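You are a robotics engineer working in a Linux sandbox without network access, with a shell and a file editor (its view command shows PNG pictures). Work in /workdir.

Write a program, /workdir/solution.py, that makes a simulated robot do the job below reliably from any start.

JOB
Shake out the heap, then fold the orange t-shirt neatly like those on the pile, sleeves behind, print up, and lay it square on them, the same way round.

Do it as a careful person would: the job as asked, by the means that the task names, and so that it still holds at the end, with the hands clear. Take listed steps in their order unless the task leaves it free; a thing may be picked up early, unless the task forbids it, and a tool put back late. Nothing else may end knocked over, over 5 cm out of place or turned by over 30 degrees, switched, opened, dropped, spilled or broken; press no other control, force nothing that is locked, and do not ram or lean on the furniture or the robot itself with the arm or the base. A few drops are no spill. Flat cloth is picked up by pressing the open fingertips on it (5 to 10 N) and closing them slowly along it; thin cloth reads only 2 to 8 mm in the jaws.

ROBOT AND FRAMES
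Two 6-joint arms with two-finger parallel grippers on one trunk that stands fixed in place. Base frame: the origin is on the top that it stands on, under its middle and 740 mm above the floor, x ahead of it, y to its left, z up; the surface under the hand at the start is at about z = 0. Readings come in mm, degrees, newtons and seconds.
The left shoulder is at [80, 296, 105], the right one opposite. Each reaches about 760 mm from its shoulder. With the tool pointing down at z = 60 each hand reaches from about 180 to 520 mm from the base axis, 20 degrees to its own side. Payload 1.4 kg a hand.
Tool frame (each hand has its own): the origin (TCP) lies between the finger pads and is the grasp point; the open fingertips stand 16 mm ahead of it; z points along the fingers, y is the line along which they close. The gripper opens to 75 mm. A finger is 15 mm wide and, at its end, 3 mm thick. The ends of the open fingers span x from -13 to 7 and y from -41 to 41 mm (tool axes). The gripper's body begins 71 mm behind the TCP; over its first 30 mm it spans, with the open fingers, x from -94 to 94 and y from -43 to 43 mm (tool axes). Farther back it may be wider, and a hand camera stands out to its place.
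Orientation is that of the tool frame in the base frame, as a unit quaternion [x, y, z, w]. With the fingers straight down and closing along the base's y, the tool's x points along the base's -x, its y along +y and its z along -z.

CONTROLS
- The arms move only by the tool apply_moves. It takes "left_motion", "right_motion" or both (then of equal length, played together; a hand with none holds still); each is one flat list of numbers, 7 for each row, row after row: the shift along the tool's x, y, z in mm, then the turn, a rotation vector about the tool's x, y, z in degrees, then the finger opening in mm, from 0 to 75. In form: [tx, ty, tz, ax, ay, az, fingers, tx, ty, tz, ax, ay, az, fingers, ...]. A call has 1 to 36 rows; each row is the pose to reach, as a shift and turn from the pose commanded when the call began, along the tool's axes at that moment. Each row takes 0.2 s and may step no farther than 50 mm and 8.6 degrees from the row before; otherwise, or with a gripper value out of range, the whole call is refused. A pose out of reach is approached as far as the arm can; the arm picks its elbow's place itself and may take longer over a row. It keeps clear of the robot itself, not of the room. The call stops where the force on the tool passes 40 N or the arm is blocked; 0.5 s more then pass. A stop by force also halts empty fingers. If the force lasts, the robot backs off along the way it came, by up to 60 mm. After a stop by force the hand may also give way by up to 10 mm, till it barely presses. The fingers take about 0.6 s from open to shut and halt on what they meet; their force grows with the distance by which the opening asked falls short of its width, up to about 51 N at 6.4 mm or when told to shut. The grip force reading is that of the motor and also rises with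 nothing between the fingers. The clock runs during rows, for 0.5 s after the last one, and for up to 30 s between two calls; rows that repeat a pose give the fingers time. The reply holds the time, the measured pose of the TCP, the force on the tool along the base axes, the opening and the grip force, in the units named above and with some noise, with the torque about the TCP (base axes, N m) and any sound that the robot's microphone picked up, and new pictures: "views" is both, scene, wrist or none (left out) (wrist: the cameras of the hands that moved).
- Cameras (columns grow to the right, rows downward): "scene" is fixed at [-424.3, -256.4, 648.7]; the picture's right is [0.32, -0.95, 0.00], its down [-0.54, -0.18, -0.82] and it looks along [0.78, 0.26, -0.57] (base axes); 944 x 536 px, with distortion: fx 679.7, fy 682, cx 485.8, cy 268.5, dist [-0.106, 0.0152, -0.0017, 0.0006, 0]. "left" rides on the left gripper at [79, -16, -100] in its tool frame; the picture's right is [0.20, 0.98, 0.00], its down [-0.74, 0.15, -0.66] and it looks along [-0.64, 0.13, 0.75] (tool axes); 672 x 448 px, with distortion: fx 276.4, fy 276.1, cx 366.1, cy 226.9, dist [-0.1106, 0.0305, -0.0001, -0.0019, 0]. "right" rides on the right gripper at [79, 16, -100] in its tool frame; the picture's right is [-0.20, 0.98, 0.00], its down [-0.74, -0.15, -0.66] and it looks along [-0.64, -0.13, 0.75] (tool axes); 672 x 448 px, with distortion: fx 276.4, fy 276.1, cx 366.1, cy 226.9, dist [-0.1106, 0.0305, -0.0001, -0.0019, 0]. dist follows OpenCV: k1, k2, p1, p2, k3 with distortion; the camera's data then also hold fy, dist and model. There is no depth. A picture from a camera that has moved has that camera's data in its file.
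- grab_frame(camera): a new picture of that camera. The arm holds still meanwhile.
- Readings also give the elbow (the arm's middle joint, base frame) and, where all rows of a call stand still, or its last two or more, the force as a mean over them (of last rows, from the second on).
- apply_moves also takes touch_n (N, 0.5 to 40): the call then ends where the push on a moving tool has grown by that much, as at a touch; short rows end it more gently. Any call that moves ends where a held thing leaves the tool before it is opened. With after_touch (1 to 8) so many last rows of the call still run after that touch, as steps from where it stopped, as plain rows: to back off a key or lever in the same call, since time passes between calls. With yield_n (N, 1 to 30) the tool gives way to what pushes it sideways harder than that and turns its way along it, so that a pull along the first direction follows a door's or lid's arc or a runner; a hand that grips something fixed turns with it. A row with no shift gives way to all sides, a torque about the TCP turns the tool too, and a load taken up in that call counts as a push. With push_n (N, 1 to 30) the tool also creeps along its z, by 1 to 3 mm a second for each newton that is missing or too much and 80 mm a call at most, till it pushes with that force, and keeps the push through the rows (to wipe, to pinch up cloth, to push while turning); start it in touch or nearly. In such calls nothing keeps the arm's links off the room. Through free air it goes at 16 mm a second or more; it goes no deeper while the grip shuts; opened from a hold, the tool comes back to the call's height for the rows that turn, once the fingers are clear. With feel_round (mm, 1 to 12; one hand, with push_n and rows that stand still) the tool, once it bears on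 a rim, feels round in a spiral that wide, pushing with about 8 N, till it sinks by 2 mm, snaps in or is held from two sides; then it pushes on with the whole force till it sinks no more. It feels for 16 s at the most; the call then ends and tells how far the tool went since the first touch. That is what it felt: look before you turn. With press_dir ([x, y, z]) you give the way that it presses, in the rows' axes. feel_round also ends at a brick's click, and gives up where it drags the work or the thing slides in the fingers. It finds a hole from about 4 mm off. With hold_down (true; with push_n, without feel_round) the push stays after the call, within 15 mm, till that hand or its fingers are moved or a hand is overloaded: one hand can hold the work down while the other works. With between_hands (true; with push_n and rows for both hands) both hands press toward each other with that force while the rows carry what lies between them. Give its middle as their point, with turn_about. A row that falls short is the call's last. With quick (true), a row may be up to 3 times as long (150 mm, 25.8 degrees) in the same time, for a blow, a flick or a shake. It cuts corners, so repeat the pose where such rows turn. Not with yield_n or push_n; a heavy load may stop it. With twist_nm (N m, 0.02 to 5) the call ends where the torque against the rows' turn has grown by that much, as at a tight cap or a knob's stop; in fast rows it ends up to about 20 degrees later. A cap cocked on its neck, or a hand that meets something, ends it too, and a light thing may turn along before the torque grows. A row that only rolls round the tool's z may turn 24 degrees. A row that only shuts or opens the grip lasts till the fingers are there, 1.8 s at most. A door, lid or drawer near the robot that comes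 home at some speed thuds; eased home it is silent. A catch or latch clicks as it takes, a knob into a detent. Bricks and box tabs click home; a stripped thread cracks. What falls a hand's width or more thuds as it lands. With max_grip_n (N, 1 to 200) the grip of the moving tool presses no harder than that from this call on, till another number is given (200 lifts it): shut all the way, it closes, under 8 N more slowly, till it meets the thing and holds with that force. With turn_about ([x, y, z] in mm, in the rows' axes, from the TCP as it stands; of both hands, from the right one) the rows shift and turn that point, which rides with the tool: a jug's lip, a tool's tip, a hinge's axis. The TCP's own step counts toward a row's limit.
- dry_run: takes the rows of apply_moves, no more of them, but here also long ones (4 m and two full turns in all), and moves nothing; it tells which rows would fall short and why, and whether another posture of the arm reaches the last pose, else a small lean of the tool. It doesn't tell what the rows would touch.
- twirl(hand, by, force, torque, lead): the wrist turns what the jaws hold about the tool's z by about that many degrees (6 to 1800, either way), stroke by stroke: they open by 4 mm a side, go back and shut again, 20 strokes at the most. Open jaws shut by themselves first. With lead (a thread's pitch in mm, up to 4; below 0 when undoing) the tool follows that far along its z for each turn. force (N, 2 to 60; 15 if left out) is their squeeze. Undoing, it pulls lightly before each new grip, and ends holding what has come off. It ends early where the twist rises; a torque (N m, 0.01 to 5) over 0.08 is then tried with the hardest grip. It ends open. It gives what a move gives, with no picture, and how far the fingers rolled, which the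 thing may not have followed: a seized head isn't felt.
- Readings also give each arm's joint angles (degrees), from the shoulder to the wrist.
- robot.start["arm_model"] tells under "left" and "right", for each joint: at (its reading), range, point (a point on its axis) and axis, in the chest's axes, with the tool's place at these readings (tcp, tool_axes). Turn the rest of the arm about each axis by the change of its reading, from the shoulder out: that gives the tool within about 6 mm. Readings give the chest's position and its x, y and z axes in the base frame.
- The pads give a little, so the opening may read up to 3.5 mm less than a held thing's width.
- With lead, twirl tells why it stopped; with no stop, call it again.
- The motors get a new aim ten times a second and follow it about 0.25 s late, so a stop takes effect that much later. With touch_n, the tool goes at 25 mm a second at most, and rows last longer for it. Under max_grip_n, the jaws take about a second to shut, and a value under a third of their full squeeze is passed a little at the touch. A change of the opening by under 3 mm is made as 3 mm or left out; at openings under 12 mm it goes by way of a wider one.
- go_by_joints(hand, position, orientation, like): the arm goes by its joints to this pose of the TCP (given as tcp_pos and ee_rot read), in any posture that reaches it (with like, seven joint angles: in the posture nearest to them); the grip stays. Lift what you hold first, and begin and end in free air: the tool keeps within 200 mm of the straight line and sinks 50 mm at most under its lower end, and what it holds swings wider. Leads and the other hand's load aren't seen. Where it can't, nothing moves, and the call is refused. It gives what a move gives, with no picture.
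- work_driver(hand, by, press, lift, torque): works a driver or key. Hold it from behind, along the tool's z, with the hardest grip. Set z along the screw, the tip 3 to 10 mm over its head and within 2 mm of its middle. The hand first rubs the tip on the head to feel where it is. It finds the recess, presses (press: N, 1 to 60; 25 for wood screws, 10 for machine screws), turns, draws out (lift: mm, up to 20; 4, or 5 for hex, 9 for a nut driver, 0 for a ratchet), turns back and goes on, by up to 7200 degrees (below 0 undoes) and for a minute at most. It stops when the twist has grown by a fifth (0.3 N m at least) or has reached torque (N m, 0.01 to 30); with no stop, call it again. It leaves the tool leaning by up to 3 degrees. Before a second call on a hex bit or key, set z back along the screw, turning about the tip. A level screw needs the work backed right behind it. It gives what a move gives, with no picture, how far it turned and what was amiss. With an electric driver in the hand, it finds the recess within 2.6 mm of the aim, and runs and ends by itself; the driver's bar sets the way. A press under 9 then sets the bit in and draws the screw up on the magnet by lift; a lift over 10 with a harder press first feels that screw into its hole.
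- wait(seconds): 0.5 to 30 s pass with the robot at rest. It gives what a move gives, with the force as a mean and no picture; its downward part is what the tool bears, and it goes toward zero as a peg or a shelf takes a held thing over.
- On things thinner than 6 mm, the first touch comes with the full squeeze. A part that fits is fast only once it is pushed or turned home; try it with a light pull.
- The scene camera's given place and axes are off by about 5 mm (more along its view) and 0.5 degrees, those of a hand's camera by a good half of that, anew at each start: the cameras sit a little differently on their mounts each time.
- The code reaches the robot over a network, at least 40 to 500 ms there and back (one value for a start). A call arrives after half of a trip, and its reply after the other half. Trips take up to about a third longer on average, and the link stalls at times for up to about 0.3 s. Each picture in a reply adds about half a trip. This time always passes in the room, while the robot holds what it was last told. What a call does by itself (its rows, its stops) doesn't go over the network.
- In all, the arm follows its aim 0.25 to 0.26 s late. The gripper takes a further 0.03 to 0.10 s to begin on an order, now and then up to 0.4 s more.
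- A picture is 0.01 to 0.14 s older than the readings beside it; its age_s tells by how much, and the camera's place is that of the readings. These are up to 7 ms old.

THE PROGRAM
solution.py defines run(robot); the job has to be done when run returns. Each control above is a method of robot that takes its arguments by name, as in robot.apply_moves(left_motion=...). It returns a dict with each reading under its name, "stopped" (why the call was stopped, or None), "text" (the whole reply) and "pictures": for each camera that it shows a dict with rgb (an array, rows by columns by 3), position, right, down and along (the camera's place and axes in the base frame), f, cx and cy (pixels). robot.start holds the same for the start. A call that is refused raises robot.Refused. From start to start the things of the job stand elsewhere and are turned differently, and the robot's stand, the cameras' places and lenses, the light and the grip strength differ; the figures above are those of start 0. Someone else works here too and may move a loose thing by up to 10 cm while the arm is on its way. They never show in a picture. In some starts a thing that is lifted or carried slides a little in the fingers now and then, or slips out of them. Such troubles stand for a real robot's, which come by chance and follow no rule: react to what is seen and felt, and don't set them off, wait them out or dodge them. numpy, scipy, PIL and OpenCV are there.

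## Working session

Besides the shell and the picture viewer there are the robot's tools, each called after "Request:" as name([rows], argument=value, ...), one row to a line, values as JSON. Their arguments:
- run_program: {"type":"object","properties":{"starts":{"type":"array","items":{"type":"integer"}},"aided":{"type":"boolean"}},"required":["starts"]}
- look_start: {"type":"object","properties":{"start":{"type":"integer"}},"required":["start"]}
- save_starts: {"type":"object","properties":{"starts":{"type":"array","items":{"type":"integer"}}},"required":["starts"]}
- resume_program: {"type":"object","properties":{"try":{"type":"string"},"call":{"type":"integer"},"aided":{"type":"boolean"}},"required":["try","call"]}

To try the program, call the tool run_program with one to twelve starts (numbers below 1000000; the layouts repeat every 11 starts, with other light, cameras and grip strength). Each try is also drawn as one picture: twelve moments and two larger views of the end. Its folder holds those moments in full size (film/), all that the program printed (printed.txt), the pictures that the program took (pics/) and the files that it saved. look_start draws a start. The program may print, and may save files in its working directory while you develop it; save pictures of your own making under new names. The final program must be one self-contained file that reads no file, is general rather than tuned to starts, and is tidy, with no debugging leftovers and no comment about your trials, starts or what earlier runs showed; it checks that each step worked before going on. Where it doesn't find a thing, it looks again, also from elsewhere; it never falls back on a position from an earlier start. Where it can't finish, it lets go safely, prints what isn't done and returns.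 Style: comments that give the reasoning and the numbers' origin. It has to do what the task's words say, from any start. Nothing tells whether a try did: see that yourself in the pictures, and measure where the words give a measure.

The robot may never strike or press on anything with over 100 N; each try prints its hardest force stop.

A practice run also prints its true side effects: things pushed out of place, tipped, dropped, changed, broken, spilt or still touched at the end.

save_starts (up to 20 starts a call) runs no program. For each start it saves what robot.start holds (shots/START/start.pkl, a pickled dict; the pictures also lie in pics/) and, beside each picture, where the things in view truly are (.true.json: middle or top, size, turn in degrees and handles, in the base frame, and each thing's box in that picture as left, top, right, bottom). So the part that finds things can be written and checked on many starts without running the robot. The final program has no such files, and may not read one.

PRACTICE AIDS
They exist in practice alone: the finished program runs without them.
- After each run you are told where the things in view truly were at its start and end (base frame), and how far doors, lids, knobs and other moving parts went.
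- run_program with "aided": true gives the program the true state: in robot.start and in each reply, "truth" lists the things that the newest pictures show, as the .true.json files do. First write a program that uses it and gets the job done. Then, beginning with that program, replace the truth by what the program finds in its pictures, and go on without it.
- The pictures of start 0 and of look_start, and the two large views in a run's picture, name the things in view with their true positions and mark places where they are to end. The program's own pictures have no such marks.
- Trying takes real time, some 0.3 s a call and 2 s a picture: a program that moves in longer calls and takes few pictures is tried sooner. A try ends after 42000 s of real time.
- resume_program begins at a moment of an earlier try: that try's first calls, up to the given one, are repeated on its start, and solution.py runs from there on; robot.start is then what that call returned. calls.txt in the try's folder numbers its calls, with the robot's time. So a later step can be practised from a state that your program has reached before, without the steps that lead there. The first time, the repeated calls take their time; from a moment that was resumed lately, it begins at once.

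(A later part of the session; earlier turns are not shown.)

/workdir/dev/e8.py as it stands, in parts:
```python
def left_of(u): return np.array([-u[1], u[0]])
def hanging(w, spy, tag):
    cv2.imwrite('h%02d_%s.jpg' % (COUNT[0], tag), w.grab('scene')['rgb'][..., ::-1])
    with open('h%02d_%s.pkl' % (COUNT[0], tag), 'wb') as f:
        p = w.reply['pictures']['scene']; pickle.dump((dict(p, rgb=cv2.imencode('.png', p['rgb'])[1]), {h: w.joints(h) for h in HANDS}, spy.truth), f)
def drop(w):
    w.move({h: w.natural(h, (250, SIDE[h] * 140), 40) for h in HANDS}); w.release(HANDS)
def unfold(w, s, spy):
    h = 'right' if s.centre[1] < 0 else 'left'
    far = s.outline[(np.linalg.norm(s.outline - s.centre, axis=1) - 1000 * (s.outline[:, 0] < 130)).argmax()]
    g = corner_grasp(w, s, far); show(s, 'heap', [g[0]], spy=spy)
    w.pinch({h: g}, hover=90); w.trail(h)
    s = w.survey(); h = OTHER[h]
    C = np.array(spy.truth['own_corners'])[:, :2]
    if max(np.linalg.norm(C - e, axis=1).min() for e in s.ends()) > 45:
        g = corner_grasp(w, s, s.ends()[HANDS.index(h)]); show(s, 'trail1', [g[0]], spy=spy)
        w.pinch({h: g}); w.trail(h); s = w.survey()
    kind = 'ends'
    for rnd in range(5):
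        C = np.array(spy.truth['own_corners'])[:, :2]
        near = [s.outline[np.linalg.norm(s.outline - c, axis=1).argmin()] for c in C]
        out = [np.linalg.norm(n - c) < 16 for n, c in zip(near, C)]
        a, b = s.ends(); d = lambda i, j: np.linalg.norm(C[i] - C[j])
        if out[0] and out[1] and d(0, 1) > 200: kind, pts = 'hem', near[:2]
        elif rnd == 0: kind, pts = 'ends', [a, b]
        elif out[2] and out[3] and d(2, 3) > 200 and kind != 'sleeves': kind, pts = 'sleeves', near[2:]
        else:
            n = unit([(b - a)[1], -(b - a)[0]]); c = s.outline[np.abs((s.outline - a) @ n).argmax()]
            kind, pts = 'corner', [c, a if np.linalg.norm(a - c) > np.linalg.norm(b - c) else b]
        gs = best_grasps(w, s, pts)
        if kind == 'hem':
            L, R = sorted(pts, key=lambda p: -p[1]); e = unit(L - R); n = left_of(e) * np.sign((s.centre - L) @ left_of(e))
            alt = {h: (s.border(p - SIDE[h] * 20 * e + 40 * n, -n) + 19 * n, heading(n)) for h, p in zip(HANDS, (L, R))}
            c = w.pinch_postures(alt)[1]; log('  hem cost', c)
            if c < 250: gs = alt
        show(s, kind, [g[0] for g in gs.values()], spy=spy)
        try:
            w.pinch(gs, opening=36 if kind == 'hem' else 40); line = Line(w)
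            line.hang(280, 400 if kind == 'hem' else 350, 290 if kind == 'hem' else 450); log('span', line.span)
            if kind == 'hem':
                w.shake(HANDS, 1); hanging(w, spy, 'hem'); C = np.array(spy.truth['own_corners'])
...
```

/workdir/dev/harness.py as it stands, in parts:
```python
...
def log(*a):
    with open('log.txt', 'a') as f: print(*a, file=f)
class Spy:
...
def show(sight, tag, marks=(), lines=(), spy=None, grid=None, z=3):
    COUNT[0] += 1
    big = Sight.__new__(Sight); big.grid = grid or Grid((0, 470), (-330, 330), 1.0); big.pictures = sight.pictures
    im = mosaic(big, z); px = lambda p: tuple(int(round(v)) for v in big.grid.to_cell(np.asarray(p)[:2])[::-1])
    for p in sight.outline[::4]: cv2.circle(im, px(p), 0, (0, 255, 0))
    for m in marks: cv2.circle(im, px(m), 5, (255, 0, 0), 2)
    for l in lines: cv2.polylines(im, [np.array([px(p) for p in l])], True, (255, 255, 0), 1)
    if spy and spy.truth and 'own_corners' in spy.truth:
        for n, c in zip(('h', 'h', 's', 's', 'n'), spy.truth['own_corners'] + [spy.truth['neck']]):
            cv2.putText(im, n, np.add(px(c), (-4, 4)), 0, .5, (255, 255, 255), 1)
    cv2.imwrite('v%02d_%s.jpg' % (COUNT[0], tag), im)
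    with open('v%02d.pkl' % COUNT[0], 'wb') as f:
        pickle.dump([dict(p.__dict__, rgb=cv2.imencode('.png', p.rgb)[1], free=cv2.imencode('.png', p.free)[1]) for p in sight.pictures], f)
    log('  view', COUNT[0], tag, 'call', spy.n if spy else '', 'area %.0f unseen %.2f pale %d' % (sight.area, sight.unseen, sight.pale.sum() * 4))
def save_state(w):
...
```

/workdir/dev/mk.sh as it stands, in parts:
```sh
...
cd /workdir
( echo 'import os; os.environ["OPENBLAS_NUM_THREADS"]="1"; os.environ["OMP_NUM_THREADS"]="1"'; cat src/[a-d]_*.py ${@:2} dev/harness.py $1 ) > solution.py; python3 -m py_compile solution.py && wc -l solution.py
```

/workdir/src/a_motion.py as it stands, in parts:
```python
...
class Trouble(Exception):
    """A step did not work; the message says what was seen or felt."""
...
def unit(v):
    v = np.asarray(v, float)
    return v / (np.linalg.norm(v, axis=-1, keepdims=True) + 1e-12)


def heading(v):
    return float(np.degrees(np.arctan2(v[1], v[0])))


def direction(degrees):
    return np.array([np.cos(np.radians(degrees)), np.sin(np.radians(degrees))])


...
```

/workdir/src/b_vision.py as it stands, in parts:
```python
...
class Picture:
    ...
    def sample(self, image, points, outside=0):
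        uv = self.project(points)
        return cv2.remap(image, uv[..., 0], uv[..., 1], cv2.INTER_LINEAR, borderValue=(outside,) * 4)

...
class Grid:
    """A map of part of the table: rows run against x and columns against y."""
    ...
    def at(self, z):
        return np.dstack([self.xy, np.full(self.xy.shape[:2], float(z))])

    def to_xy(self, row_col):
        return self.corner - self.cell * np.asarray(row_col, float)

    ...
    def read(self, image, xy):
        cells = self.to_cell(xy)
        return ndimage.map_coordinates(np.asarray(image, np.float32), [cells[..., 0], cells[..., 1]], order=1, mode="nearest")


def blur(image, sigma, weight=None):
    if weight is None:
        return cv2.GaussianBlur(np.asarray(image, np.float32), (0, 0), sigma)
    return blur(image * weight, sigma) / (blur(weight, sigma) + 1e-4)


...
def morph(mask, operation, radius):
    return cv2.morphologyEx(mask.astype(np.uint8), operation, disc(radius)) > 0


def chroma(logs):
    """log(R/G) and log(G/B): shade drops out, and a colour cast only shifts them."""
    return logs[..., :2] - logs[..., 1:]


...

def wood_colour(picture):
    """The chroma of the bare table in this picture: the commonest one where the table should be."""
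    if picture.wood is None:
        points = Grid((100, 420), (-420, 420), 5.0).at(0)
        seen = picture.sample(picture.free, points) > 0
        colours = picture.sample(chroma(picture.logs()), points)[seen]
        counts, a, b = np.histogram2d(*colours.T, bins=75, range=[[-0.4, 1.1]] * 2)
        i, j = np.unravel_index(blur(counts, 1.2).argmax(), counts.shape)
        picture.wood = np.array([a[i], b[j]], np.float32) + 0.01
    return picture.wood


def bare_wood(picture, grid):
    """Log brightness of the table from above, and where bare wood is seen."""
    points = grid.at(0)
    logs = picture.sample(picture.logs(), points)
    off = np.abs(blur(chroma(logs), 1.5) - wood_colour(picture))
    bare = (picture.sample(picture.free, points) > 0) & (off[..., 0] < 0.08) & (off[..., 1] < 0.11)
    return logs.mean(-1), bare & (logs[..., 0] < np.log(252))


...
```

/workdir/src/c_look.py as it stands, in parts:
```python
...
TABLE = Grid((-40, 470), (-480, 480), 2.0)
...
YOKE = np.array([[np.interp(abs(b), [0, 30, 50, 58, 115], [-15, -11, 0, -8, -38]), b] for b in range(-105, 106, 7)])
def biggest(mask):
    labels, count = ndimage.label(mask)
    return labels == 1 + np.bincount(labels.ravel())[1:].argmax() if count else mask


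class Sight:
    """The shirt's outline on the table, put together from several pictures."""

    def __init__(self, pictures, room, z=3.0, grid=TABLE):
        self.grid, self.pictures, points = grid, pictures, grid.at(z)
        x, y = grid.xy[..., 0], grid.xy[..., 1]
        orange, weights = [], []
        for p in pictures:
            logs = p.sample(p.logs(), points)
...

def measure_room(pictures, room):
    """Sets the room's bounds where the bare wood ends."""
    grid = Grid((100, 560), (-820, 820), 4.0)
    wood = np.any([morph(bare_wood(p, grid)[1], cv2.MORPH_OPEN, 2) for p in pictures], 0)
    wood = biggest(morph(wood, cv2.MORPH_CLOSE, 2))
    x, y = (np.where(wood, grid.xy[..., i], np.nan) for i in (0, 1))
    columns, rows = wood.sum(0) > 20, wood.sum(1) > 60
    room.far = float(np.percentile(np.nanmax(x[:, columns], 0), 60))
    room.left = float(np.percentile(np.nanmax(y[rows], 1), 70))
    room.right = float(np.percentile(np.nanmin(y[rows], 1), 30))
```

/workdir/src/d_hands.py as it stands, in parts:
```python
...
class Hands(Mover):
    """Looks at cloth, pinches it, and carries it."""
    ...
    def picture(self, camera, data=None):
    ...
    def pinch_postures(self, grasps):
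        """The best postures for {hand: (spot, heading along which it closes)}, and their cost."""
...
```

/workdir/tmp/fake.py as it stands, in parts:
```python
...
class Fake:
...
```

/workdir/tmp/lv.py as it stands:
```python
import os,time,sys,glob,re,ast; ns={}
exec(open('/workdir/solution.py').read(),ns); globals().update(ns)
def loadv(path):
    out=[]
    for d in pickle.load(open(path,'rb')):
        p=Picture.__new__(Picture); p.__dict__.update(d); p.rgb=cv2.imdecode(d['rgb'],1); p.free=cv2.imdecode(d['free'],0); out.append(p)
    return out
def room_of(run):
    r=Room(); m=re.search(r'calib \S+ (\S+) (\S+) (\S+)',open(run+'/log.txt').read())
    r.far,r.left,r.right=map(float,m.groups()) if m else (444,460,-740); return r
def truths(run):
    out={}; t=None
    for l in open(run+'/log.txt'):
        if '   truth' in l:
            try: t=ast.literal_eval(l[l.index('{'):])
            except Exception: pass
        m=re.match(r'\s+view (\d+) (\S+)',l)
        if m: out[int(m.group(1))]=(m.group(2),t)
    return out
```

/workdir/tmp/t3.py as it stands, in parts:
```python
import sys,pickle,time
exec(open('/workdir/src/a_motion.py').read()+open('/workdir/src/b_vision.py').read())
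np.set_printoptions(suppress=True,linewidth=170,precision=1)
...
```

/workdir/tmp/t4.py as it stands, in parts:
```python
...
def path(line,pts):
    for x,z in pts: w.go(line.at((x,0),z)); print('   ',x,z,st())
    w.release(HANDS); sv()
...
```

View /workdir/tmp/a.png

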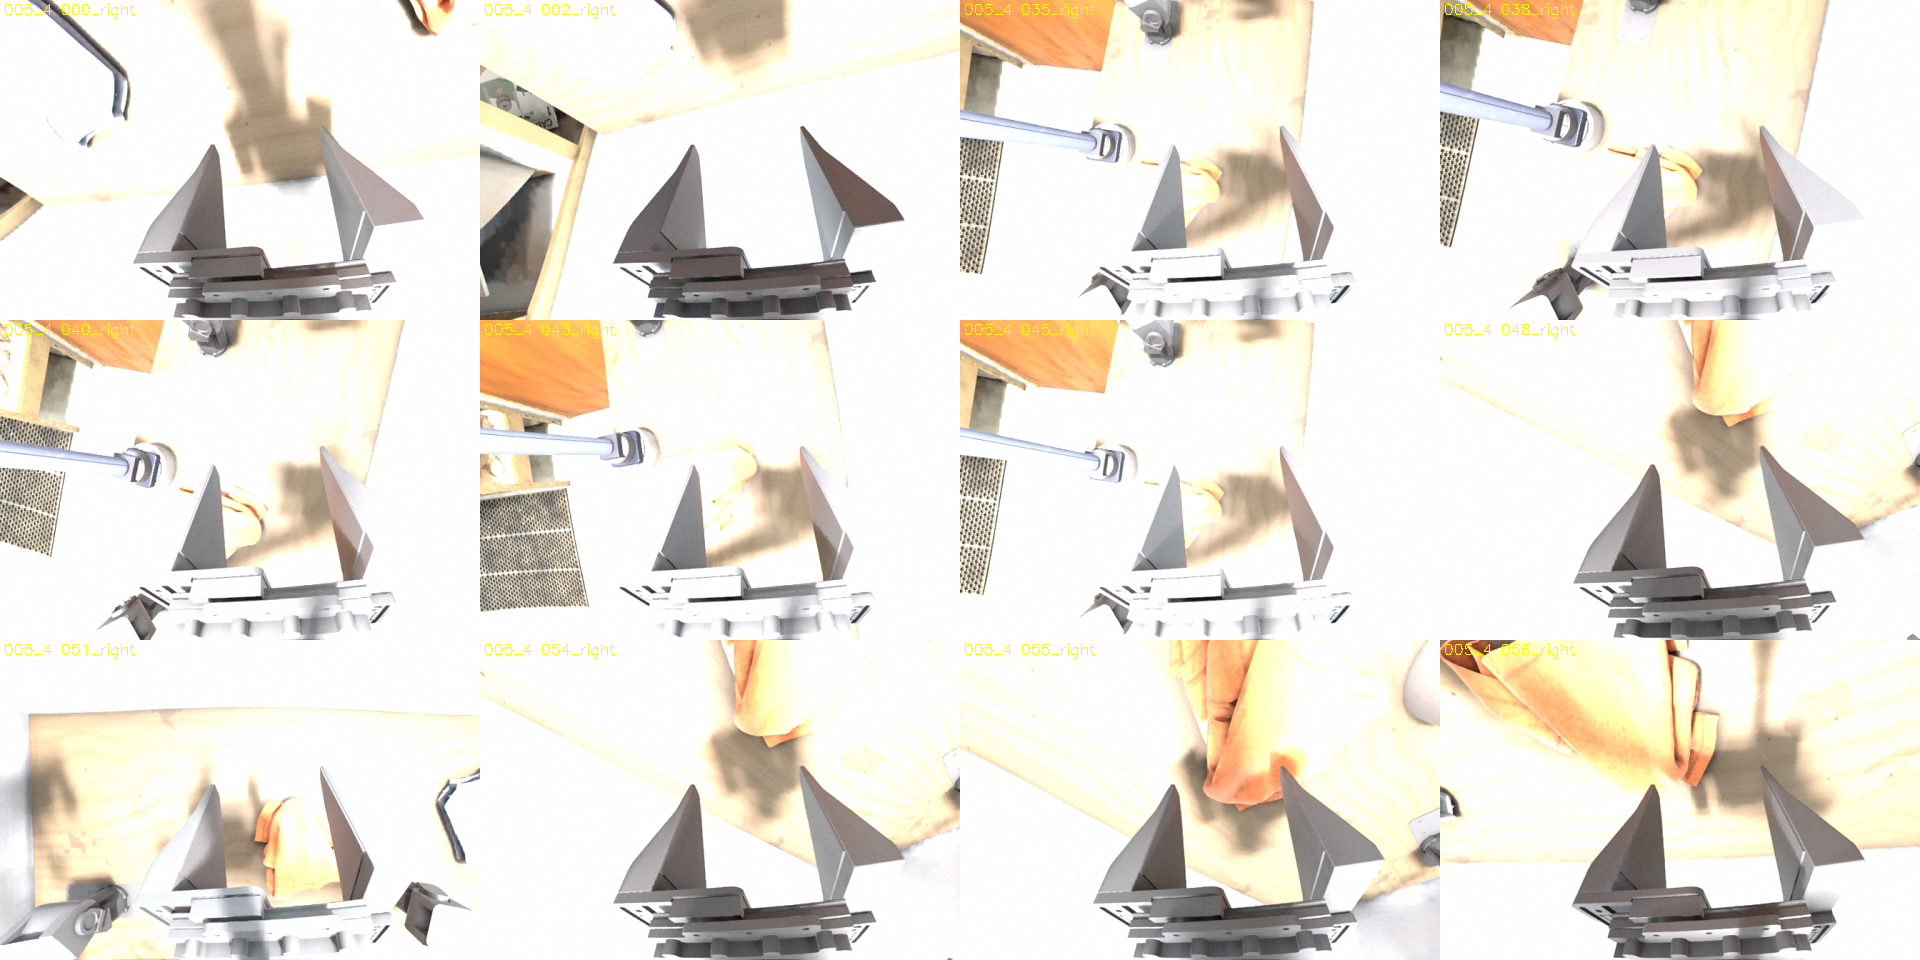

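```bash
cd /workdir; cat > tmp/t15.py <<'EOF'
from lv import *
for run in sorted(glob.glob('/workdir/runs/012_*')):
    print(run[-7:],[(tag,t['lies_open'],t.get('top_z')) for k,(tag,t) in truths(run).items() if t and tag not in('heap',)])
EOF
cd tmp; python3 t15.py; grep -h span ../runs/012_*/log.txt | tr '\n' ' '; grep -v truth ../runs/012_start7/log.txt | tail -62 | cut -c1-170
```

```text
_start0 [('trail1', 0.38, 44.0), ('ends', 0.39, 54.0), ('hem', 0.6, 37.0), ('faceup', 0.75, 41.0)]
start10 [('ends', 0.45, 38.0), ('sleeves', 0.38, 48.0), ('corner', 0.37, 49.0), ('corner', 0.54, 42.0), ('corner', 0.7, 42.0)]
start11 [('trail1', 0.34, 43.0), ('ends', 0.27, 54.0), ('corner', 0.24, 74.0), ('sleeves', 0.38, 71.0), ('hem', 0.66, 42.0), ('faceup', 0.75, 39.0)]
start13 [('trail1', 0.26, 55.0), ('ends', 0.41, 41.0), ('sleeves', 0.51, 42.0), ('hem', 0.51, 42.0), ('faceup', 0.74, 45.0)]
start15 [('trail1', 0.26, 79.0), ('ends', 0.44, 34.0), ('hem', 0.57, 33.0), ('faceup', 0.75, 39.0), ('fold1', 0.74, 33.0), ('strip', 0.52, 35.0), ('pile', 0.24, 93.0)]
_start2 [('trail1', 0.26, 58.0), ('ends', 0.36, 55.0), ('corner', 0.4, 40.0), ('hem', 0.47, 37.0), ('faceup', 0.78, 33.0), ('strip', 0.55, 23.0), ('packet', 0.45, 41.0), ('pile', 0.3, 89.0)]
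_start3 [('trail1', 0.48, 45.0), ('hem', 0.34, 56.0), ('corner', 0.21, 81.0), ('corner', 0.25, 83.0), ('corner', 0.5, 49.0), ('corner', 0.5, 48.0)]
_start5 [('trail1', 0.25, 65.0), ('ends', 0.43, 44.0), ('hem', 0.56, 41.0), ('faceup', 0.71, 40.0), ('fold1', 0.77, 27.0)]
_start6 [('ends', 0.26, 81.0), ('corner', 0.33, 69.0), ('corner', 0.36, 68.0), ('sleeves', 0.46, 48.0), ('hem', 0.53, 42.0), ('faceup', 0.64, 47.0), ('strip', 0.57, 33.0), ('pile', 0.31, 96.0)]
_start7 [('trail1', 0.26, 73.0), ('ends', 0.36, 50.0), ('corner', 0.4, 41.0), ('hem', 0.36, 47.0), ('faceup', 0.73, 42.0), ('fold1', 0.73, 32.0), ('strip', 0.52, 41.0), ('packet', 0.39, 47.0), ('pile', 0.36, 88.0)]
_start8 [('trail1', 0.26, 69.0), ('ends', 0.48, 37.0), ('sleeves', 0.4, 39.0), ('hem', 0.5, 50.0), ('faceup', 0.63, 56.0), ('strip', 0.46, 45.0), ('packet', 0.37, 49.0), ('pile', 0.3, 101.0)]
_start9 [('ends', 0.35, 49.0), ('corner', 0.48, 39.0), ('corner', 0.61, 35.0), ('hem', 0.58, 49.0), ('faceup', 0.73, 35.0)]
span 434.9413877191694 span 268.04319359910505 span 329.4372186210854 span 428.29706639880914 span 400.34290420700194 span 303.1151229470269 span 311.36144050300226 span 335.549445498446 span 197.07063700029187 span 152.1033760251461 span 303.6266936845636 span 248.57294413343246     w.pinch(gs, opening=36); line = Line(w); line.hang(270, 340, 360); log('span', line.span) span 437.2181597744713 span 432.00773575079756 span 237.90994031727806     w.pinch(gs, opening=36); line = Line(w); line.hang(270, 340, 360); log('span', line.span) span 433.68563821324983 span 247.49948712369124 span 345.27913300091615 span 437.9259342824327 span 388.9530555237192 span 255.14259144101635 span 312.6487785385485 span 94.11848561323217 span 187.93400629621175 span 222.72879984983362 span 281.3214112112697 span 434.7368499624884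 span 245.0832573704344 span 317.5869721408288     w.pinch(gs, opening=36); line = Line(w); c, al = line.centre, line.heading; line.span += 4 span 249.88204819970952 span 243.64251389546038 span 318.2051222574627 span 389.2252706069273 span 226.5669154251545 span 327.48551349837567 span 436.6493493946715 span 390.71745334832633 span 265.5704896574817 span 346.53481152998694 span 435.0805589462232 span 407.2350831539046 span 256.76071513321875 span 353.11772665001354 span 437.2594741846373 span 307.14183681295043 span 325.31265792331783 span 271.3310581428922     w.pinch(gs, opening=36); line = Line(w); line.hang(270, 340, 360); log('span', line.span) #45 apply 3 rows t=127.0 wall=1724 stopped in row 3 (left hand): the force on the tool changed by as much as was asked; the commanded pose now lies on the row's line, as 
#46 apply 1 rows t=128.4 wall=1760  | l [272. 203. 365.] F[-0. -2.  0.] o4.6 g57 | r [ 273. -196.  357.] F[ 0. -0. -1.] o2.9 g57
span 390.71745334832633
#48 apply 19 rows t=133.8 wall=1906  | l [181. 199.  30.] F[ 0. -1.  0.] o4.5 g58 | r [ 180. -196.   30.] F[-1.  1.  1.] o2.9 g57
#49 apply 5 rows t=135.8 wall=1955  | l [174. 205.  97.] F[-1.  0. -1.] o30.5 g0 | r [ 174. -200.   95.] F[-0. -0. -2.] o30.2 g0
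#50 apply 29 rows t=142.5 wall=1978  | l [261. 133. 315.] F[ 0. -0. -0.] o73.5 g0 | r [ 265. -132.  312.] F[-1.  0. -1.] o74.9 g0
#53 go_by 0 rows t=144.8 wall=1986 
#54 go_by 0 rows t=145.9 wall=1988 
  grasp cost 0 {'left': (array([187.6,  98.9]), -43.484723470434346), 'right': (array([ 274.2, -112.4]), 221.09064882501121)}
  hem cost 8.923137849480579
  view 5 hem call 54 area 43436 unseen 0.00 pale 136
#55 apply 29 rows t=153.2 wall=2025  | l [206.  91.  20.] F[-0. -1. 11.] o34.9 g0 | r [ 279. -117.   18.] F[0. 1. 7.] o35.0 g0
#56 apply 8 rows t=155.7 wall=2091  | l [204.  91.  19.] F[-1. -0.  5.] o2.7 g14 | r [ 276. -118.   18.] F[-1. -1.  4.] o3.4 g16
#57 apply 11 rows t=159.0 wall=2161  | l [268. 104. 410.] F[ 1. -0.  2.] o2.7 g13 | r [ 274. -107.  399.] F[ 0. -1. -2.] o2.9 g14
#58 apply 2 rows t=161.8 wall=2206  | l [268. 142. 411.] F[-0. -2.  1.] o2.7 g13 | r [ 272. -144.  402.] F[-0.  3.  1.] o2.9 g15
#59 apply 1 rows t=162.9 wall=2224  | l [269. 136. 410.] F[-1. -0. -3.] o2.7 g14 | r [ 272. -139.  401.] F[ 1. -0. -0.] o2.9 g14
span 265.5704896574817
#60 apply 4 rows t=164.6 wall=2251  | l [269. 135. 411.] F[-0. -2.  0.] o2.7 g13 | r [ 274. -142.  402.] F[-0.  1. -0.] o2.9 g14
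#62 apply 33 rows t=173.0 wall=2389  | l [380. 128.  27.] F[-0. -1.  0.] o2.7 g13 | r [ 380. -133.   25.] F[-2. -0.  1.] o2.9 g14
#63 apply 5 rows t=174.9 wall=2422  | l [379. 133.  92.] F[-1.  1. -1.] o30.2 g0 | r [ 380. -136.   90.] F[-0. -0. -1.] o30.0 g0
#64 apply 26 rows t=181.2 wall=2442  | l [261. 128. 314.] F[ 0. -1. -0.] o72.8 g0 | r [ 260. -128.  315.] F[ 0.  0. -0.] o72.9 g0
yoke [78.7  0.7] [-1.  -0.1] 2.0287538 hem width 284.1126537132762
  view 6 faceup call 66 area 89576 unseen 0.00 pale 2180
cost 35.89105975335044
#67 apply 24 rows t=189.3 wall=2481  | l [111.  84.  20.] F[0. 2. 7.] o36.3 g0 | r [388.  94.  21.] F[1. 1. 4.] o35.3 g1
#68 apply 8 rows t=191.9 wall=2533  | l [110.  83.  20.] F[0. 1. 7.] o3.6 g10 | r [387.  94.  21.] F[-2. -4.  0.] o2.5 g7
#69 apply 17 rows t=196.4 wall=2607  | l [259. 136. 349.] F[-0. -0. -0.] o3.6 g9 | r [ 265. -133.  345.] F[-0.  0. -2.] o2.4 g7
#70 apply 2 rows t=199.2 wall=2648  | l [260. 178. 352.] F[-1. -1. -1.] o3.6 g9 | r [ 265. -179.  350.] F[1. 1. 1.] o2.4 g7
#71 apply 1 rows t=200.3 wall=2665  | l [259. 174. 353.] F[ 1. -0.  1.] o3.6 g9 | r [ 263. -174.  350.] F[-1.  1. -0.] o2.4 g7
span 346.53481152998694
#72 apply 4 rows t=202.1 wall=2694  | l [260. 175. 352.] F[ 0. -1.  0.] o3.6 g9 | r [ 263. -174.  350.] F[ 0.  1. -1.] o2.4 g7
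#74 apply 20 rows t=208.0 wall=2795  | l [364. 173.  26.] F[-2.  0. -0.] o3.5 g9 | r [ 366. -165.   23.] F[-0. -0.  2.] o2.4 g7
#75 apply 5 rows t=210.0 wall=2832  | l [365. 175.  92.] F[-0. -0. -1.] o30.1 g0 | r [ 368. -166.   88.] F[-2. -1. -1.] o30.2 g0
#76 apply 26 rows t=216.2 wall=2846  | l [261. 128. 315.] F[-0.  0.  0.] o75.0 g0 | r [ 261. -127.  314.] F[-0.  0. -0.] o75.0 g0
  view 7 fold1 call 78 area 90524 unseen 0.00 pale 3016
cost 1.9148883474369368e-10
#79 apply 29 rows t=225.1 wall=2884  | l [221. 185.  18.] F[ 0. -1.  7.] o35.8 g0 | r [ 207. -154.   20.] F[ 0.  0. 10.] o35.0 g1
#80 apply 8 rows t=227.7 wall=2930  | l [223. 185.  18.] F[-1. -1.  7.] o3.6 g22 | r [ 204. -156.   20.] F[-1.  0.  7.] o2.7 g12
#81 apply 9 rows t=230.4 wall=2977  | l [342. 182. 143.] F[-0.  0.  0.] o3.6 g22 | r [ 327. -161.  141.] F[-0. -0. -1.] o2.5 g10
#83 apply 6 rows t=233.1 wall=3015  | l [233. 187.  29.] F[ 1. -1.  0.] o3.6 g21 | r [ 220. -158.   28.] F[-0.  1. -0.] o2.5 g10
#84 apply 5 rows t=235.0 wall=3034  | l [231. 188.  95.] F[-1.  1. -1.] o30.2 g0 | r [ 219. -159.   94.] F[-0.  0. -2.] o30.5 g0
#85 apply 26 rows t=241.3 wall=3045  | l [261. 128. 313.] F[ 0. -0. -0.] o75.0 g0 | r [ 260. -128.  313.] F[ 0. -0. -0.] o75.0 g0
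strip length 395.2988701566008 width 167.9999999998322
  view 8 strip call 87 area 62604 unseen 0.00 pale 3548
cost 264.15434723470236
#88 apply 33 rows t=250.8 wall=3074  | l [377.  12.  24.] F[ 0. -0.  5.] o40.7 g0 | r [238.  16.  17.] F[-1. -2.  6.] o39.3 g0
#89 apply 8 rows t=253.5 wall=3118  | l [374.  13.  23.] F[-1.  1. -0.] o2.0 g57 | r [238.  12.  19.] F[2. 0. 1.] o2.7 g57
#90 apply 11 rows t=256.7 wall=3164  | l [360.  67. 230.] F[-2.  1. -2.] o2.0 g56 | r [222.  54. 224.] F[-0.  0. -1.] o2.7 g57
#92 apply 12 rows t=260.9 wall=3230  | l [ 354. -127.   32.] F[-3.  3.  1.] o2.0 g57 | r [ 214. -128.   33.] F[ 0. -1.  2.] o2.7 g57
#93 apply 5 rows t=262.9 wall=3259  | l [ 355. -128.   93.] F[-2.  1. -1.] o30.2 g0 | r [ 209. -132.   99.] F[-1. -1. -2.] o29.8 g0
#94 apply 29 rows t=269.8 wall=3272  | l [261. 128. 316.] F[ 1.  1. -0.] o73.2 g0 | r [ 261. -128.  313.] F[ 0. -1. -1.] o72.9 g0
  view 9 packet call 96 area 46316 unseen 0.00 pale 3736
#97 apply 19 rows t=276.2 wall=3286  | l [231. 306. 242.] F[ 0. -1.  0.] o73.2 g0 | r [ 289. -172.   35.] F[-1. -1.  4.] o56.1 g0
#98 apply 4 rows t=277.9 wall=3295  | r [ 296. -141.   35.] F[ 0. -4.  3.] o56.1 g0
#99 apply 8 rows t=280.4 wall=3329  | r [ 291. -151.   16.] F[-0.  1.  3.] o2.4 g54
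#100 apply 18 rows t=285.0 wall=3395  | r [273. -42. 260.] F[0. 1. 1.] o2.4 g55
#102 apply 14 rows t=289.4 wall=3480  | l [260. 129. 315.] F[-0. -0. -1.] o73.2 g0
#104 apply 24 rows t=295.7 wall=3586  | r [ 233. -490.  252.] F[0. 0. 0.] o2.4 g54
#106 apply 19 rows t=301.1 wall=3674  | r [  44. -516.   66.] F[ 2. -0.  0.] o2.4 g55
#108 apply 10 rows t=304.7 wall=3727  | r [  11. -512.  190.] F[ 0. -0. -1.] o23.7 g0
#109 apply 11 rows t=307.8 wall=3733  | r [  93. -531.  271.] F[-0.  0. -1.] o74.8 g0
  view 10 pile call 110 area 0 unseen 0.00 pale 0
```

```bash
cd /workdir; cat > tmp/t16.py <<'EOF'
from lv import *
from fake import Fake
f=Fake(ns); w=Hands(Spy(f)); w.room.far=445; w.room.left=460; w.room.right=-740
A=lambda *v: np.array(v,float)
def c(gs):
    q,cost=w.pinch_postures(gs); return '%4.0f'%cost
print('fold1 right near, left far')
for xn in (105,115,130):
    print(xn,[ (y,c({'right':(A(xn,y),90.),'left':(A(385,y),90.)})) for y in (-160,-120,-80,-40,0,40,80,120,160)])
print('same, near closing x')
for xn in (105,115,130):
    print(xn,[ (y,c({'right':(A(xn,y),0.),'left':(A(385,y),90.)})) for y in (-160,-120,-80,-40,0,40,80,120,160)])
print('single right near pinch, closing x / y')
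for x in (80,95,110,125):
    print(x,[ (y,c({'right':(A(x,y),0.)}),c({'right':(A(x,y),90.)})) for y in (-200,-160,-130,-100,-60,0)])
print('shoulders')
for x in (105,120,135): print(x,[(y,c({'left':(A(x,y),0.),'right':(A(x,-y),0.)}),c({'left':(A(x,y),-30.),'right':(A(x,-y),30.)})) for y in (85,100,115)])
print('half: left far')
for cl in ((0,0),(90,90),(0,90),(90,0),(45,45),(-45,-45)):
    print(cl,[ (y,c({'left':(A(378,y),float(cl[0])),'right':(A(245,y),float(cl[1]))}),c({'right':(A(378,y),float(cl[0])),'left':(A(245,y),float(cl[1]))})) for y in (-200,-150,-100,0,100,150,200)])
print(w.arms['right'].limits.T)
EOF
cd tmp; python3 t16.py
```

```text
fold1 right near, left far
105 [(-160, '2629'), (-120, '  64'), (-80, '  24'), (-40, '  28'), (0, '  35'), (40, '  55'), (80, '  26'), (120, '  40'), (160, ' 558')]
115 [(-160, ' 852'), (-120, '  26'), (-80, '  24'), (-40, ' 132'), (0, ' 106'), (40, '  85'), (80, '  41'), (120, '  28'), (160, ' 334')]
130 [(-160, ' 796'), (-120, '  26'), (-80, '  50'), (-40, '  57'), (0, '  65'), (40, '  50'), (80, '  26'), (120, '  28'), (160, ' 177')]
same, near closing x
105 [(-160, '1002'), (-120, '  29'), (-80, '  28'), (-40, '  24'), (0, '  96'), (40, '  25'), (80, '  30'), (120, '  41'), (160, ' 244')]
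115 [(-160, ' 368'), (-120, '  25'), (-80, '  26'), (-40, '  24'), (0, '  24'), (40, '  25'), (80, '  29'), (120, '  64'), (160, ' 180')]
130 [(-160, ' 614'), (-120, '  25'), (-80, '  30'), (-40, '  29'), (0, '  30'), (40, '  25'), (80, '  29'), (120, '  38'), (160, ' 103')]
single right near pinch, closing x / y
80 [(-200, '12101', '12644'), (-160, ' 857', '4749'), (-130, '  27', ' 773'), (-100, '  73', '   0'), (-60, ' 123', '   3'), (0, ' 573', '  19')]
95 [(-200, '8110', '7747'), (-160, ' 416', '1055'), (-130, '   2', ' 155'), (-100, '   3', '   0'), (-60, '  15', '   0'), (0, ' 275', '  18')]
110 [(-200, '4373', '3577'), (-160, ' 209', ' 442'), (-130, '   1', '  41'), (-100, '   0', '   0'), (-60, '   0', '   0'), (0, '   3', '   8')]
125 [(-200, '1806', ' 920'), (-160, '  98', ' 114'), (-130, '   0', '   1'), (-100, '   0', '   0'), (-60, '   0', '   0'), (0, '   0', '   3')]
shoulders
105 [(85, ' 902', ' 216'), (100, ' 308', '  54'), (115, ' 438', ' 357')]
120 [(85, ' 691', ' 186'), (100, ' 495', ' 526'), (115, ' 417', '  26')]
135 [(85, ' 134', '  46'), (100, ' 497', '   1'), (115, ' 348', '  19')]
half: left far
(0, 0) [(-200, ' 216', ' 212'), (-150, ' 169', ' 484'), (-100, ' 253', ' 343'), (0, ' 268', ' 267'), (100, ' 343', ' 340'), (150, ' 485', ' 158'), (200, ' 211', ' 123')]
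(90, 90) [(-200, '2610', ' 653'), (-150, '3784', ' 231'), (-100, ' 319', ' 198'), (0, ' 510', ' 447'), (100, ' 198', ' 315'), (150, ' 231', '3784'), (200, ' 477', '2611')]
(0, 90) [(-200, ' 848', ' 185'), (-150, ' 902', ' 227'), (-100, ' 939', ' 354'), (0, ' 255', ' 253'), (100, ' 355', '1127'), (150, ' 229', ' 887'), (200, ' 186', ' 848')]
(90, 0) [(-200, ' 409', '1562'), (-150, ' 924', ' 919'), (-100, ' 393', ' 896'), (0, ' 382', ' 383'), (100, ' 878', ' 390'), (150, ' 918', '  89'), (200, '1551', ' 414')]
(45, 45) [(-200, ' 360', ' 171'), (-150, ' 719', ' 133'), (-100, ' 550', ' 147'), (0, ' 539', ' 566'), (100, ' 220', '4878'), (150, ' 215', '4490'), (200, ' 316', '3345')]
(-45, -45) [(-200, '3502', ' 328'), (-150, '3820', ' 220'), (-100, ' 270', ' 145'), (0, ' 585', ' 490'), (100, ' 147', ' 574'), (150, ' 150', ' 719'), (200, ' 203', ' 358')]
[[-146.  -86.    4.  -86.    4. -116.]
 [ 171.  116.  173.   86.  176.  116.]]
```

```bash
cd /workdir; python3 - <<'EOF'
p='src/c_look.py'; s=open(p).read()
a=s.index('class Sight:'); b=s.index('def measure_room')
new='''def left_of(u):
    """The direction a quarter turn to the left."""
    return np.asarray(u)[..., ::-1] * [-1.0, 1.0]


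def redness(picture, points):
    """About 0 on wood and 1 on the orange cloth; NaN where the picture can't tell."""
    logs = picture.sample(picture.logs(), points)
    tint = blur(chroma(logs), 0.7) - picture.wood
    # The cloth exceeds the wood by 0.35 in log(R/G) and 0.22 in log(G/B); clipped red leaves the second.
    score = np.where(logs[..., 0] < np.log(246), tint[..., 0] / 0.35, np.maximum(tint[..., 0] / 0.35, tint[..., 1] / 0.22))
    grey = morph(morph(tint.sum(-1) < -0.22, cv2.MORPH_OPEN, 2), cv2.MORPH_DILATE, 1)        # the robot, or a wall
    return np.where((picture.sample(picture.free, points) > 0) & ~grey, score, np.nan)


class Sight:
    """The shirt's outline, put together from several pictures, as if it all lay at the height z."""

    def __init__(self, pictures, room, z=3.0, grid=TABLE):
        self.grid, self.pictures, self.z = grid, pictures, z
        x, y = grid.xy[..., 0], grid.xy[..., 1]
        # Raised cloth hides table behind it, so a spot is cloth only if no camera sees wood there.
        score = np.fmin.reduce([redness(p, grid.at(z)) for p in pictures])
        self.known = np.isfinite(score)
        nearest = ndimage.distance_transform_edt(~self.known, return_distances=False, return_indices=True)
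        on_table = (x < room.far + 5) & (y < room.left + 15) & (y > room.right - 15)
        cloth = morph((score[tuple(nearest)] > 0.5) & on_table, cv2.MORPH_OPEN, 1)
        self.mask = ndimage.binary_fill_holes(biggest(morph(cloth, cv2.MORPH_CLOSE, 2)))
        self.area = self.mask.sum() * grid.cell ** 2
        if self.area < 4000:
            raise Trouble("the orange shirt is not to be seen on the table")
        self.centre = grid.xy[self.mask].mean(0)
        contour = max(cv2.findContours(self.mask.astype(np.uint8), cv2.RETR_EXTERNAL, cv2.CHAIN_APPROX_NONE)[0], key=len)
        self.outline = grid.to_xy(contour[:, 0, ::-1])
        self.unseen = 1 - self.known[contour[:, 0, 1], contour[:, 0, 0]].mean()
        self.depth = grid.cell * (ndimage.distance_transform_edt(self.mask) - ndimage.distance_transform_edt(~self.mask))

    def inward(self, point, radius=35.0):
        """The way into the cloth from a point on its outline."""
        near = self.mask & (np.linalg.norm(self.grid.xy - point, axis=-1) < radius)
        return unit(self.grid.xy[near].mean(0) - point) if near.any() else unit(self.centre - point)

    def farthest(self, way):
        return self.outline[(self.outline @ way).argmax()]

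    def ends(self):
        """The two points of the outline that lie farthest apart, the one to the left first."""
        some = self.outline[::2]
        i, j = np.unravel_index(np.linalg.norm(some[:, None] - some, axis=-1).argmax(), (len(some),) * 2)
        return (some[i], some[j]) if some[i][1] > some[j][1] else (some[j], some[i])

    def border(self, start, way):
        """Where the cloth ends for good, going from this point in this direction."""
        ray = start + np.arange(0, 400.0)[:, None] * way
        on = np.flatnonzero(self.grid.read(self.depth, ray) > 0)
        if not len(on):
            raise Trouble("the cloth is not where it should be")
        return ray[on[-1]]

    def misfit(self, points):
        """The mean distance of rows of points from the outline; no point counts for more than 12 mm."""
        return np.minimum(np.abs(self.grid.read(self.depth, points)), 12).mean(-1)

    def yoke(self, toward, shape=YOKE):
        """The middle between the collar's tips, the way that the collar points, and the misfit."""
        best = np.array([*self.farthest(toward), heading(toward)])
        for reach_mm, reach_deg in ((84, 20), (8, 4)):
            poses = best + np.array(list(itertools.product(*[np.linspace(-r, r, n) for r, n in (
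                (reach_mm, 29), (reach_mm, 29), (reach_deg, 9))])))
            along = direction(poses[:, 2]).T[:, None]
            misfit = self.misfit(poses[:, None, :2] + shape[:, :1] * along + shape[:, 1:] * left_of(along))
            best = poses[misfit.argmin()]
        return best[:2], direction(best[2]), misfit.min()

    def hem(self, headings=range(0, 360, 2), widths=(235, 305)):
        """The best straight end with two square corners: its middle, outward way, width and misfit."""
        best = (None, None, 0.0, 12.0)
        for u in direction(np.array(headings)).T:
            a, b = self.outline @ u, self.outline @ left_of(u)
            edge = np.median(a[a > a.max() - 16])
            flanks = b[(a < edge - 25) & (a > edge - 70)]
            if len(flanks) and widths[0] < np.ptp(flanks) < widths[1]:
                low, high = np.median(flanks[flanks < flanks.min() + 16]), np.median(flanks[flanks > flanks.max() - 16])
                shape = [(edge, t) for t in np.linspace(low + 20, high - 20, 14)]
                shape += [(edge - t, side) for t in (22, 36, 50, 64) for side in (low, high)]
                misfit = self.misfit(np.array(shape) @ [u, left_of(u)])
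                if misfit < best[3]:
                    best = (edge * u + (low + high) / 2 * left_of(u), u, high - low, misfit)
        return best

    def emblem(self):
        """The middle and the area of the print, which is about three times as bright in blue as the cloth."""
        points, pale = self.grid.at(self.z), []
        for p in self.pictures:
            blue, seen = p.sample(p.logs()[..., 2], points), self.mask & (p.sample(p.free, points) > 0)
            if seen.sum() > 500:
                pale.append(np.where(seen, blue - np.median(blue[seen]) > 0.62, np.nan))
        seen = np.isfinite(pale)
        share = np.nansum(pale, 0) / np.maximum(seen.sum(0), 1)
        blob = ndimage.binary_fill_holes(biggest(morph((share > 0.4) & (self.depth > 6), cv2.MORPH_OPEN, 2)))
        return (self.grid.xy[blob].mean(0) if blob.any() else None), blob.sum() * self.grid.cell ** 2


'''
open(p,'w').write(s[:a]+new+s[b:])
p='src/b_vision.py'; s=open(p).read()
a=s.index('def wood_colour'); b=s.index('def bare_wood')
s=s[:a]+'''def wood_colour(pictures):
    """The chroma of the bare table in one camera's pictures: the commonest one where the table should be."""
    points = Grid((100, 420), (-420, 420), 5.0).at(0)
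    colours = np.vstack([p.sample(chroma(p.logs()), points)[(p.sample(p.free, points) > 0) & (p.sample(p.rgb[..., 0], points) < 250)]
                         for p in pictures])
    counts, a, b = np.histogram2d(*colours.T, bins=75, range=[[-0.4, 1.1]] * 2)
    i, j = np.unravel_index(blur(counts, 1.2).argmax(), counts.shape)
    return np.array([a[i], b[j]], np.float32) + 0.01


'''+s[b:]
s=s.replace("- wood_colour(picture))","- picture.wood)")
open(p,'w').write(s)
p='dev/harness.py'; s=open(p).read()
s=s.replace("'area %.0f unseen %.2f pale %d' % (sight.area, sight.unseen, sight.pale.sum() * 4))","'area %.0f unseen %.2f' % (sight.area, sight.unseen))")
open(p,'w').write(s)
EOF
dev/mk.sh dev/e8.py dev/common.py
cat > tmp/t17.py <<'EOF'
from lv import *
out=[]
for run in sorted(glob.glob('/workdir/runs/01[02]_*')):
    T=truths(run); room=room_of(run); wood=None
    for k,(tag,t) in T.items():
        f=run+'/v%02d.pkl'%k
        if not os.path.exists(f) or tag=='pile': continue
        ps=loadv(f)
        if wood is None: wood={p.hand:wood_colour([p]) for p in ps}
        for p in ps: p.wood=wood[p.hand]
        s=Sight(ps,room); m,u,W,mis=s.hem(); e,ea=s.emblem()
        C=np.array(t['own_corners'])[:2,:2] if t else np.zeros((2,2))
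        err=999
        if m is not None:
            K=np.array([m+W/2*left_of(u),m-W/2*left_of(u)]); err=min(np.linalg.norm(K-C,axis=1).max(),np.linalg.norm(K[::-1]-C,axis=1).max())
        out.append((mis,os.path.basename(run),k,tag,round(W),round(err),round(s.area/1000),round(ea),round(np.linalg.norm(C[0]-C[1]))))
        s.pictures=None; pickle.dump((s.__dict__['outline'],s.mask,t,tag),open('/tmp/m_%s_%d.pkl'%(os.path.basename(run),k),'wb'))
for o in sorted(out):
    if o[0]<8 or o[3]=='hem': print('%.1f'%o[0],*o[1:])
print([(o[3],o[7]) for o in out if o[3] in('faceup','fold1','strip','packet')])
EOF
cd tmp; time python3 t17.py
```

```text
1038 solution.py
2.0 012_start0 4 hem 286 9 69 0 282
2.1 012_start5 5 faceup 286 30 89 4064 269
2.1 012_start11 6 hem 279 9 81 0 273
2.2 010_start11 5 sleeves 278 16 86 0 271
2.2 010_start2 5 hem 280 39 55 0 280
2.3 012_start11 7 faceup 285 23 92 4284 251
2.3 012_start13 5 hem 278 20 60 68 253
2.3 012_start2 5 hem 285 10 56 0 281
2.4 010_start7 5 hem 253 20 88 0 270
2.4 012_start0 5 faceup 294 16 92 3972 275
2.5 012_start10 5 corner 246 50 65 0 194
2.5 010_start0 6 hem 287 15 82 0 289
2.5 010_start11 7 hem 283 23 71 0 280
2.5 010_start8 6 hem 287 21 62 0 271
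2.5 010_start10 8 hem 284 22 87 4312 275
2.6 010_start8 5 sleeves 290 67 58 0 258
2.6 010_start5 5 hem 279 29 91 0 283
2.6 012_start7 6 faceup 273 9 90 4192 281
2.7 012_start5 6 fold1 242 32 95 4148 219
2.7 012_start3 6 corner 229 130 62 0 179
2.7 010_start10 4 hem 274 36 62 0 274
2.7 012_start5 4 hem 282 32 62 0 263
2.7 010_start7 4 hem 288 20 61 208 278
2.7 010_start9 6 hem 255 27 96 3300 258
2.8 010_start13 6 corner 277 29 95 3716 258
2.8 010_start9 5 hem 260 32 64 0 259
2.8 010_start10 7 hem 288 20 90 4376 279
2.9 010_start15 6 corner 282 34 95 0 261
2.9 012_start15 6 fold1 233 50 91 4472 147
2.9 012_start8 6 faceup 290 17 77 3232 288
2.9 012_start15 4 hem 281 34 69 2564 267
3.0 012_start13 6 faceup 284 40 93 4044 245
3.0 012_start2 6 faceup 289 12 96 3800 282
3.0 010_start13 7 corner 274 32 95 3728 258
3.0 010_start9 7 corner 281 11 96 3388 275
3.0 012_start3 7 corner 295 269 62 0 105
3.1 010_start3 7 hem 282 34 84 4008 273
3.1 010_start3 8 hem 284 25 84 3820 264
3.2 010_start2 6 hem 278 57 76 0 281
3.2 012_start6 7 faceup 257 27 78 3976 265
3.3 010_start10 6 hem 284 46 96 4128 268
3.4 010_start5 6 hem 288 95 69 0 280
3.4 010_start2 2 trail1 235 171 32 0 112
3.4 010_start2 7 hem 280 64 77 0 274
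3.5 010_start13 5 hem 256 15 60 0 265
3.6 010_start2 8 hem 278 37 72 0 274
3.6 010_start11 6 corner 281 32 73 0 281
3.6 012_start9 6 faceup 296 81 92 3936 245
3.6 010_start5 4 hem 273 9 65 140 275
3.6 010_start6 7 sleeves 282 291 49 0 69
3.7 010_start5 7 hem 260 286 75 0 284
3.7 012_start6 6 hem 260 18 60 0 243
3.7 012_start9 5 hem 267 36 72 0 270
3.8 012_start15 5 faceup 274 44 93 4224 239
3.9 010_start9 2 trail1 274 217 38 104 139
3.9 010_start0 4 hem 293 58 76 0 262
4.0 010_start11 8 hem 277 24 87 4064 280
4.0 010_start13 4 sleeves 244 180 52 736 211
4.0 010_start3 5 hem 285 48 71 0 264
4.1 010_start15 8 hem 266 64 41 536 274
4.2 010_start13 2 trail1 239 136 31 2452 72
4.2 012_start2 8 packet 234 149 54 3872 243
4.3 012_start15 3 ends 293 123 52 5404 207
4.3 010_start10 5 hem 278 27 79 4128 256
4.4 012_start9 2 ends 275 218 39 0 164
4.5 012_start11 4 corner 289 166 28 2104 92
4.5 010_start15 2 trail1 253 216 29 1432 79
4.7 012_start6 1 heap 238 160 29 0 93
4.7 010_start5 3 ends 290 128 54 4228 212
4.7 012_start13 1 heap 242 160 30 0 92
4.8 012_start9 3 corner 295 223 58 2816 195
4.8 012_start11 5 sleeves 225 133 46 3276 107
4.8 010_start13 8 sleeves 282 259 64 0 162
4.8 012_start9 4 corner 240 277 75 0 256
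4.9 010_start6 1 heap 237 159 29 0 93
4.9 010_start5 1 heap 242 160 29 0 92
4.9 012_start7 1 heap 243 161 30 0 92
4.9 010_start7 3 ends 271 152 48 680 197
5.0 012_start8 8 packet 229 191 40 392 56
5.0 010_start8 4 corner 290 268 59 4336 232
5.1 010_start15 4 sleeves 285 215 50 0 255
5.1 012_start2 1 heap 241 157 29 0 92
5.1 012_start7 4 corner 232 218 47 0 236
5.1 010_start13 1 heap 242 156 30 0 92
5.1 012_start13 2 trail1 238 152 32 1588 75
5.2 010_start3 6 hem 240 243 58 2984 264
5.2 012_start10 3 sleeves 256 53 41 524 207
5.2 010_start7 1 heap 244 161 30 0 92
5.2 010_start2 1 heap 240 159 29 0 92
5.3 012_start8 2 trail1 250 207 30 1772 112
5.3 010_start2 4 corner 272 239 46 0 255
5.3 012_start5 2 trail1 250 204 30 2040 108
5.3 012_start5 1 heap 243 161 30 0 92
5.3 010_start15 1 heap 245 157 30 0 92
5.3 012_start8 1 heap 249 161 30 0 92
5.3 012_start13 4 sleeves 285 236 62 456 215
5.4 010_start9 8 corner 287 338 87 2624 149
5.4 012_start15 1 heap 247 160 30 0 92
5.4 010_start8 1 heap 249 160 30 0 92
5.4 012_start8 5 hem 289 26 61 0 284
5.5 012_start5 3 ends 291 144 51 5112 128
5.5 012_start7 9 packet 224 174 47 5896 140
5.5 010_start6 4 hem 267 239 45 0 262
5.5 012_start3 5 corner 233 126 32 88 154
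5.5 012_start10 6 corner 272 372 87 4052 146
5.5 010_start8 7 corner 295 80 74 2520 245
5.6 012_start7 7 fold1 254 380 91 4528 125
5.6 012_start6 5 sleeves 244 247 56 3728 77
5.6 012_start0 3 ends 264 276 45 6364 134
5.6 010_start3 4 sleeves 288 48 68 0 263
5.7 010_start9 4 sleeves 296 261 58 1488 222
5.8 012_start13 3 ends 291 125 50 0 219
5.8 010_start15 5 hem 275 30 51 0 242
5.8 012_start3 2 trail1 259 255 59 2168 168
5.9 010_start0 3 ends 271 261 41 0 143
5.9 010_start11 3 ends 285 228 57 5204 141
5.9 010_start8 3 ends 221 81 43 0 179
5.9 010_start0 8 hem 288 30 53 0 265
5.9 010_start15 7 corner 293 291 68 1820 160
5.9 012_start10 4 corner 258 61 40 740 209
6.0 012_start8 4 sleeves 289 166 48 0 230
6.1 012_start7 5 hem 247 73 43 0 255
6.1 010_start6 8 corner 260 306 52 0 64
6.1 010_start5 2 trail1 227 204 31 1956 99
6.1 010_start10 2 trail1 281 151 57 5132 47
6.2 010_start10 3 ends 253 97 41 3892 125
6.2 012_start15 2 trail1 236 207 31 820 102
6.3 012_start7 2 trail1 225 210 29 2088 86
6.3 010_start8 8 corner 238 292 75 2460 245
6.3 012_start8 7 strip 226 99 51 0 96
6.3 012_start10 2 ends 287 153 54 5020 46
6.4 012_start2 4 corner 236 187 46 0 250
6.4 010_start15 3 ends 282 183 46 468 172
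6.5 010_start7 2 trail1 256 206 30 1924 115
6.6 012_start6 2 ends 238 207 29 1112 74
6.6 010_start11 2 trail1 249 128 47 5380 34
6.7 010_start0 5 sleeves 226 213 66 3992 267
6.9 010_start6 2 trail1 228 207 29 2308 78
6.9 010_start8 2 trail1 225 175 43 0 138
6.9 012_start7 3 ends 273 112 41 1920 195
7.0 010_start0 7 sleeves 252 123 35 0 276
7.1 012_start3 3 hem 265 57 38 0 214
7.1 010_start11 4 corner 216 168 75 0 149
7.1 010_start9 3 ends 229 390 52 3632 152
7.2 012_start2 3 ends 229 276 39 0 145
7.2 010_start13 3 hem 286 136 52 216 215
7.2 012_start8 3 ends 280 295 51 0 219
7.3 010_start3 2 trail1 284 221 41 0 32
7.4 012_start6 3 corner 225 237 39 3816 40
7.6 012_start0 2 trail1 260 182 45 652 167
7.7 010_start3 3 ends 286 127 48 0 143
7.7 010_start6 3 ends 275 145 45 0 166
7.8 010_start0 2 trail1 224 95 42 1788 48
7.9 012_start6 4 corner 254 258 44 0 29
8.0 012_start2 2 trail1 229 135 32 1528 99
8.0 012_start11 2 trail1 231 129 36 904 17
[('faceup', 3972), ('faceup', 4284), ('faceup', 4044), ('faceup', 4224), ('fold1', 4472), ('strip', 4600), ('faceup', 3800), ('strip', 4712), ('packet', 3872), ('faceup', 4064), ('fold1', 4148), ('faceup', 3976), ('strip', 4768), ('faceup', 4192), ('fold1', 4528), ('strip', 5256), ('packet', 5896), ('faceup', 3232), ('strip', 0), ('packet', 392), ('faceup', 3936)]
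real	0m35.793s
user	0m30.297s
sys	0m6.624s
```

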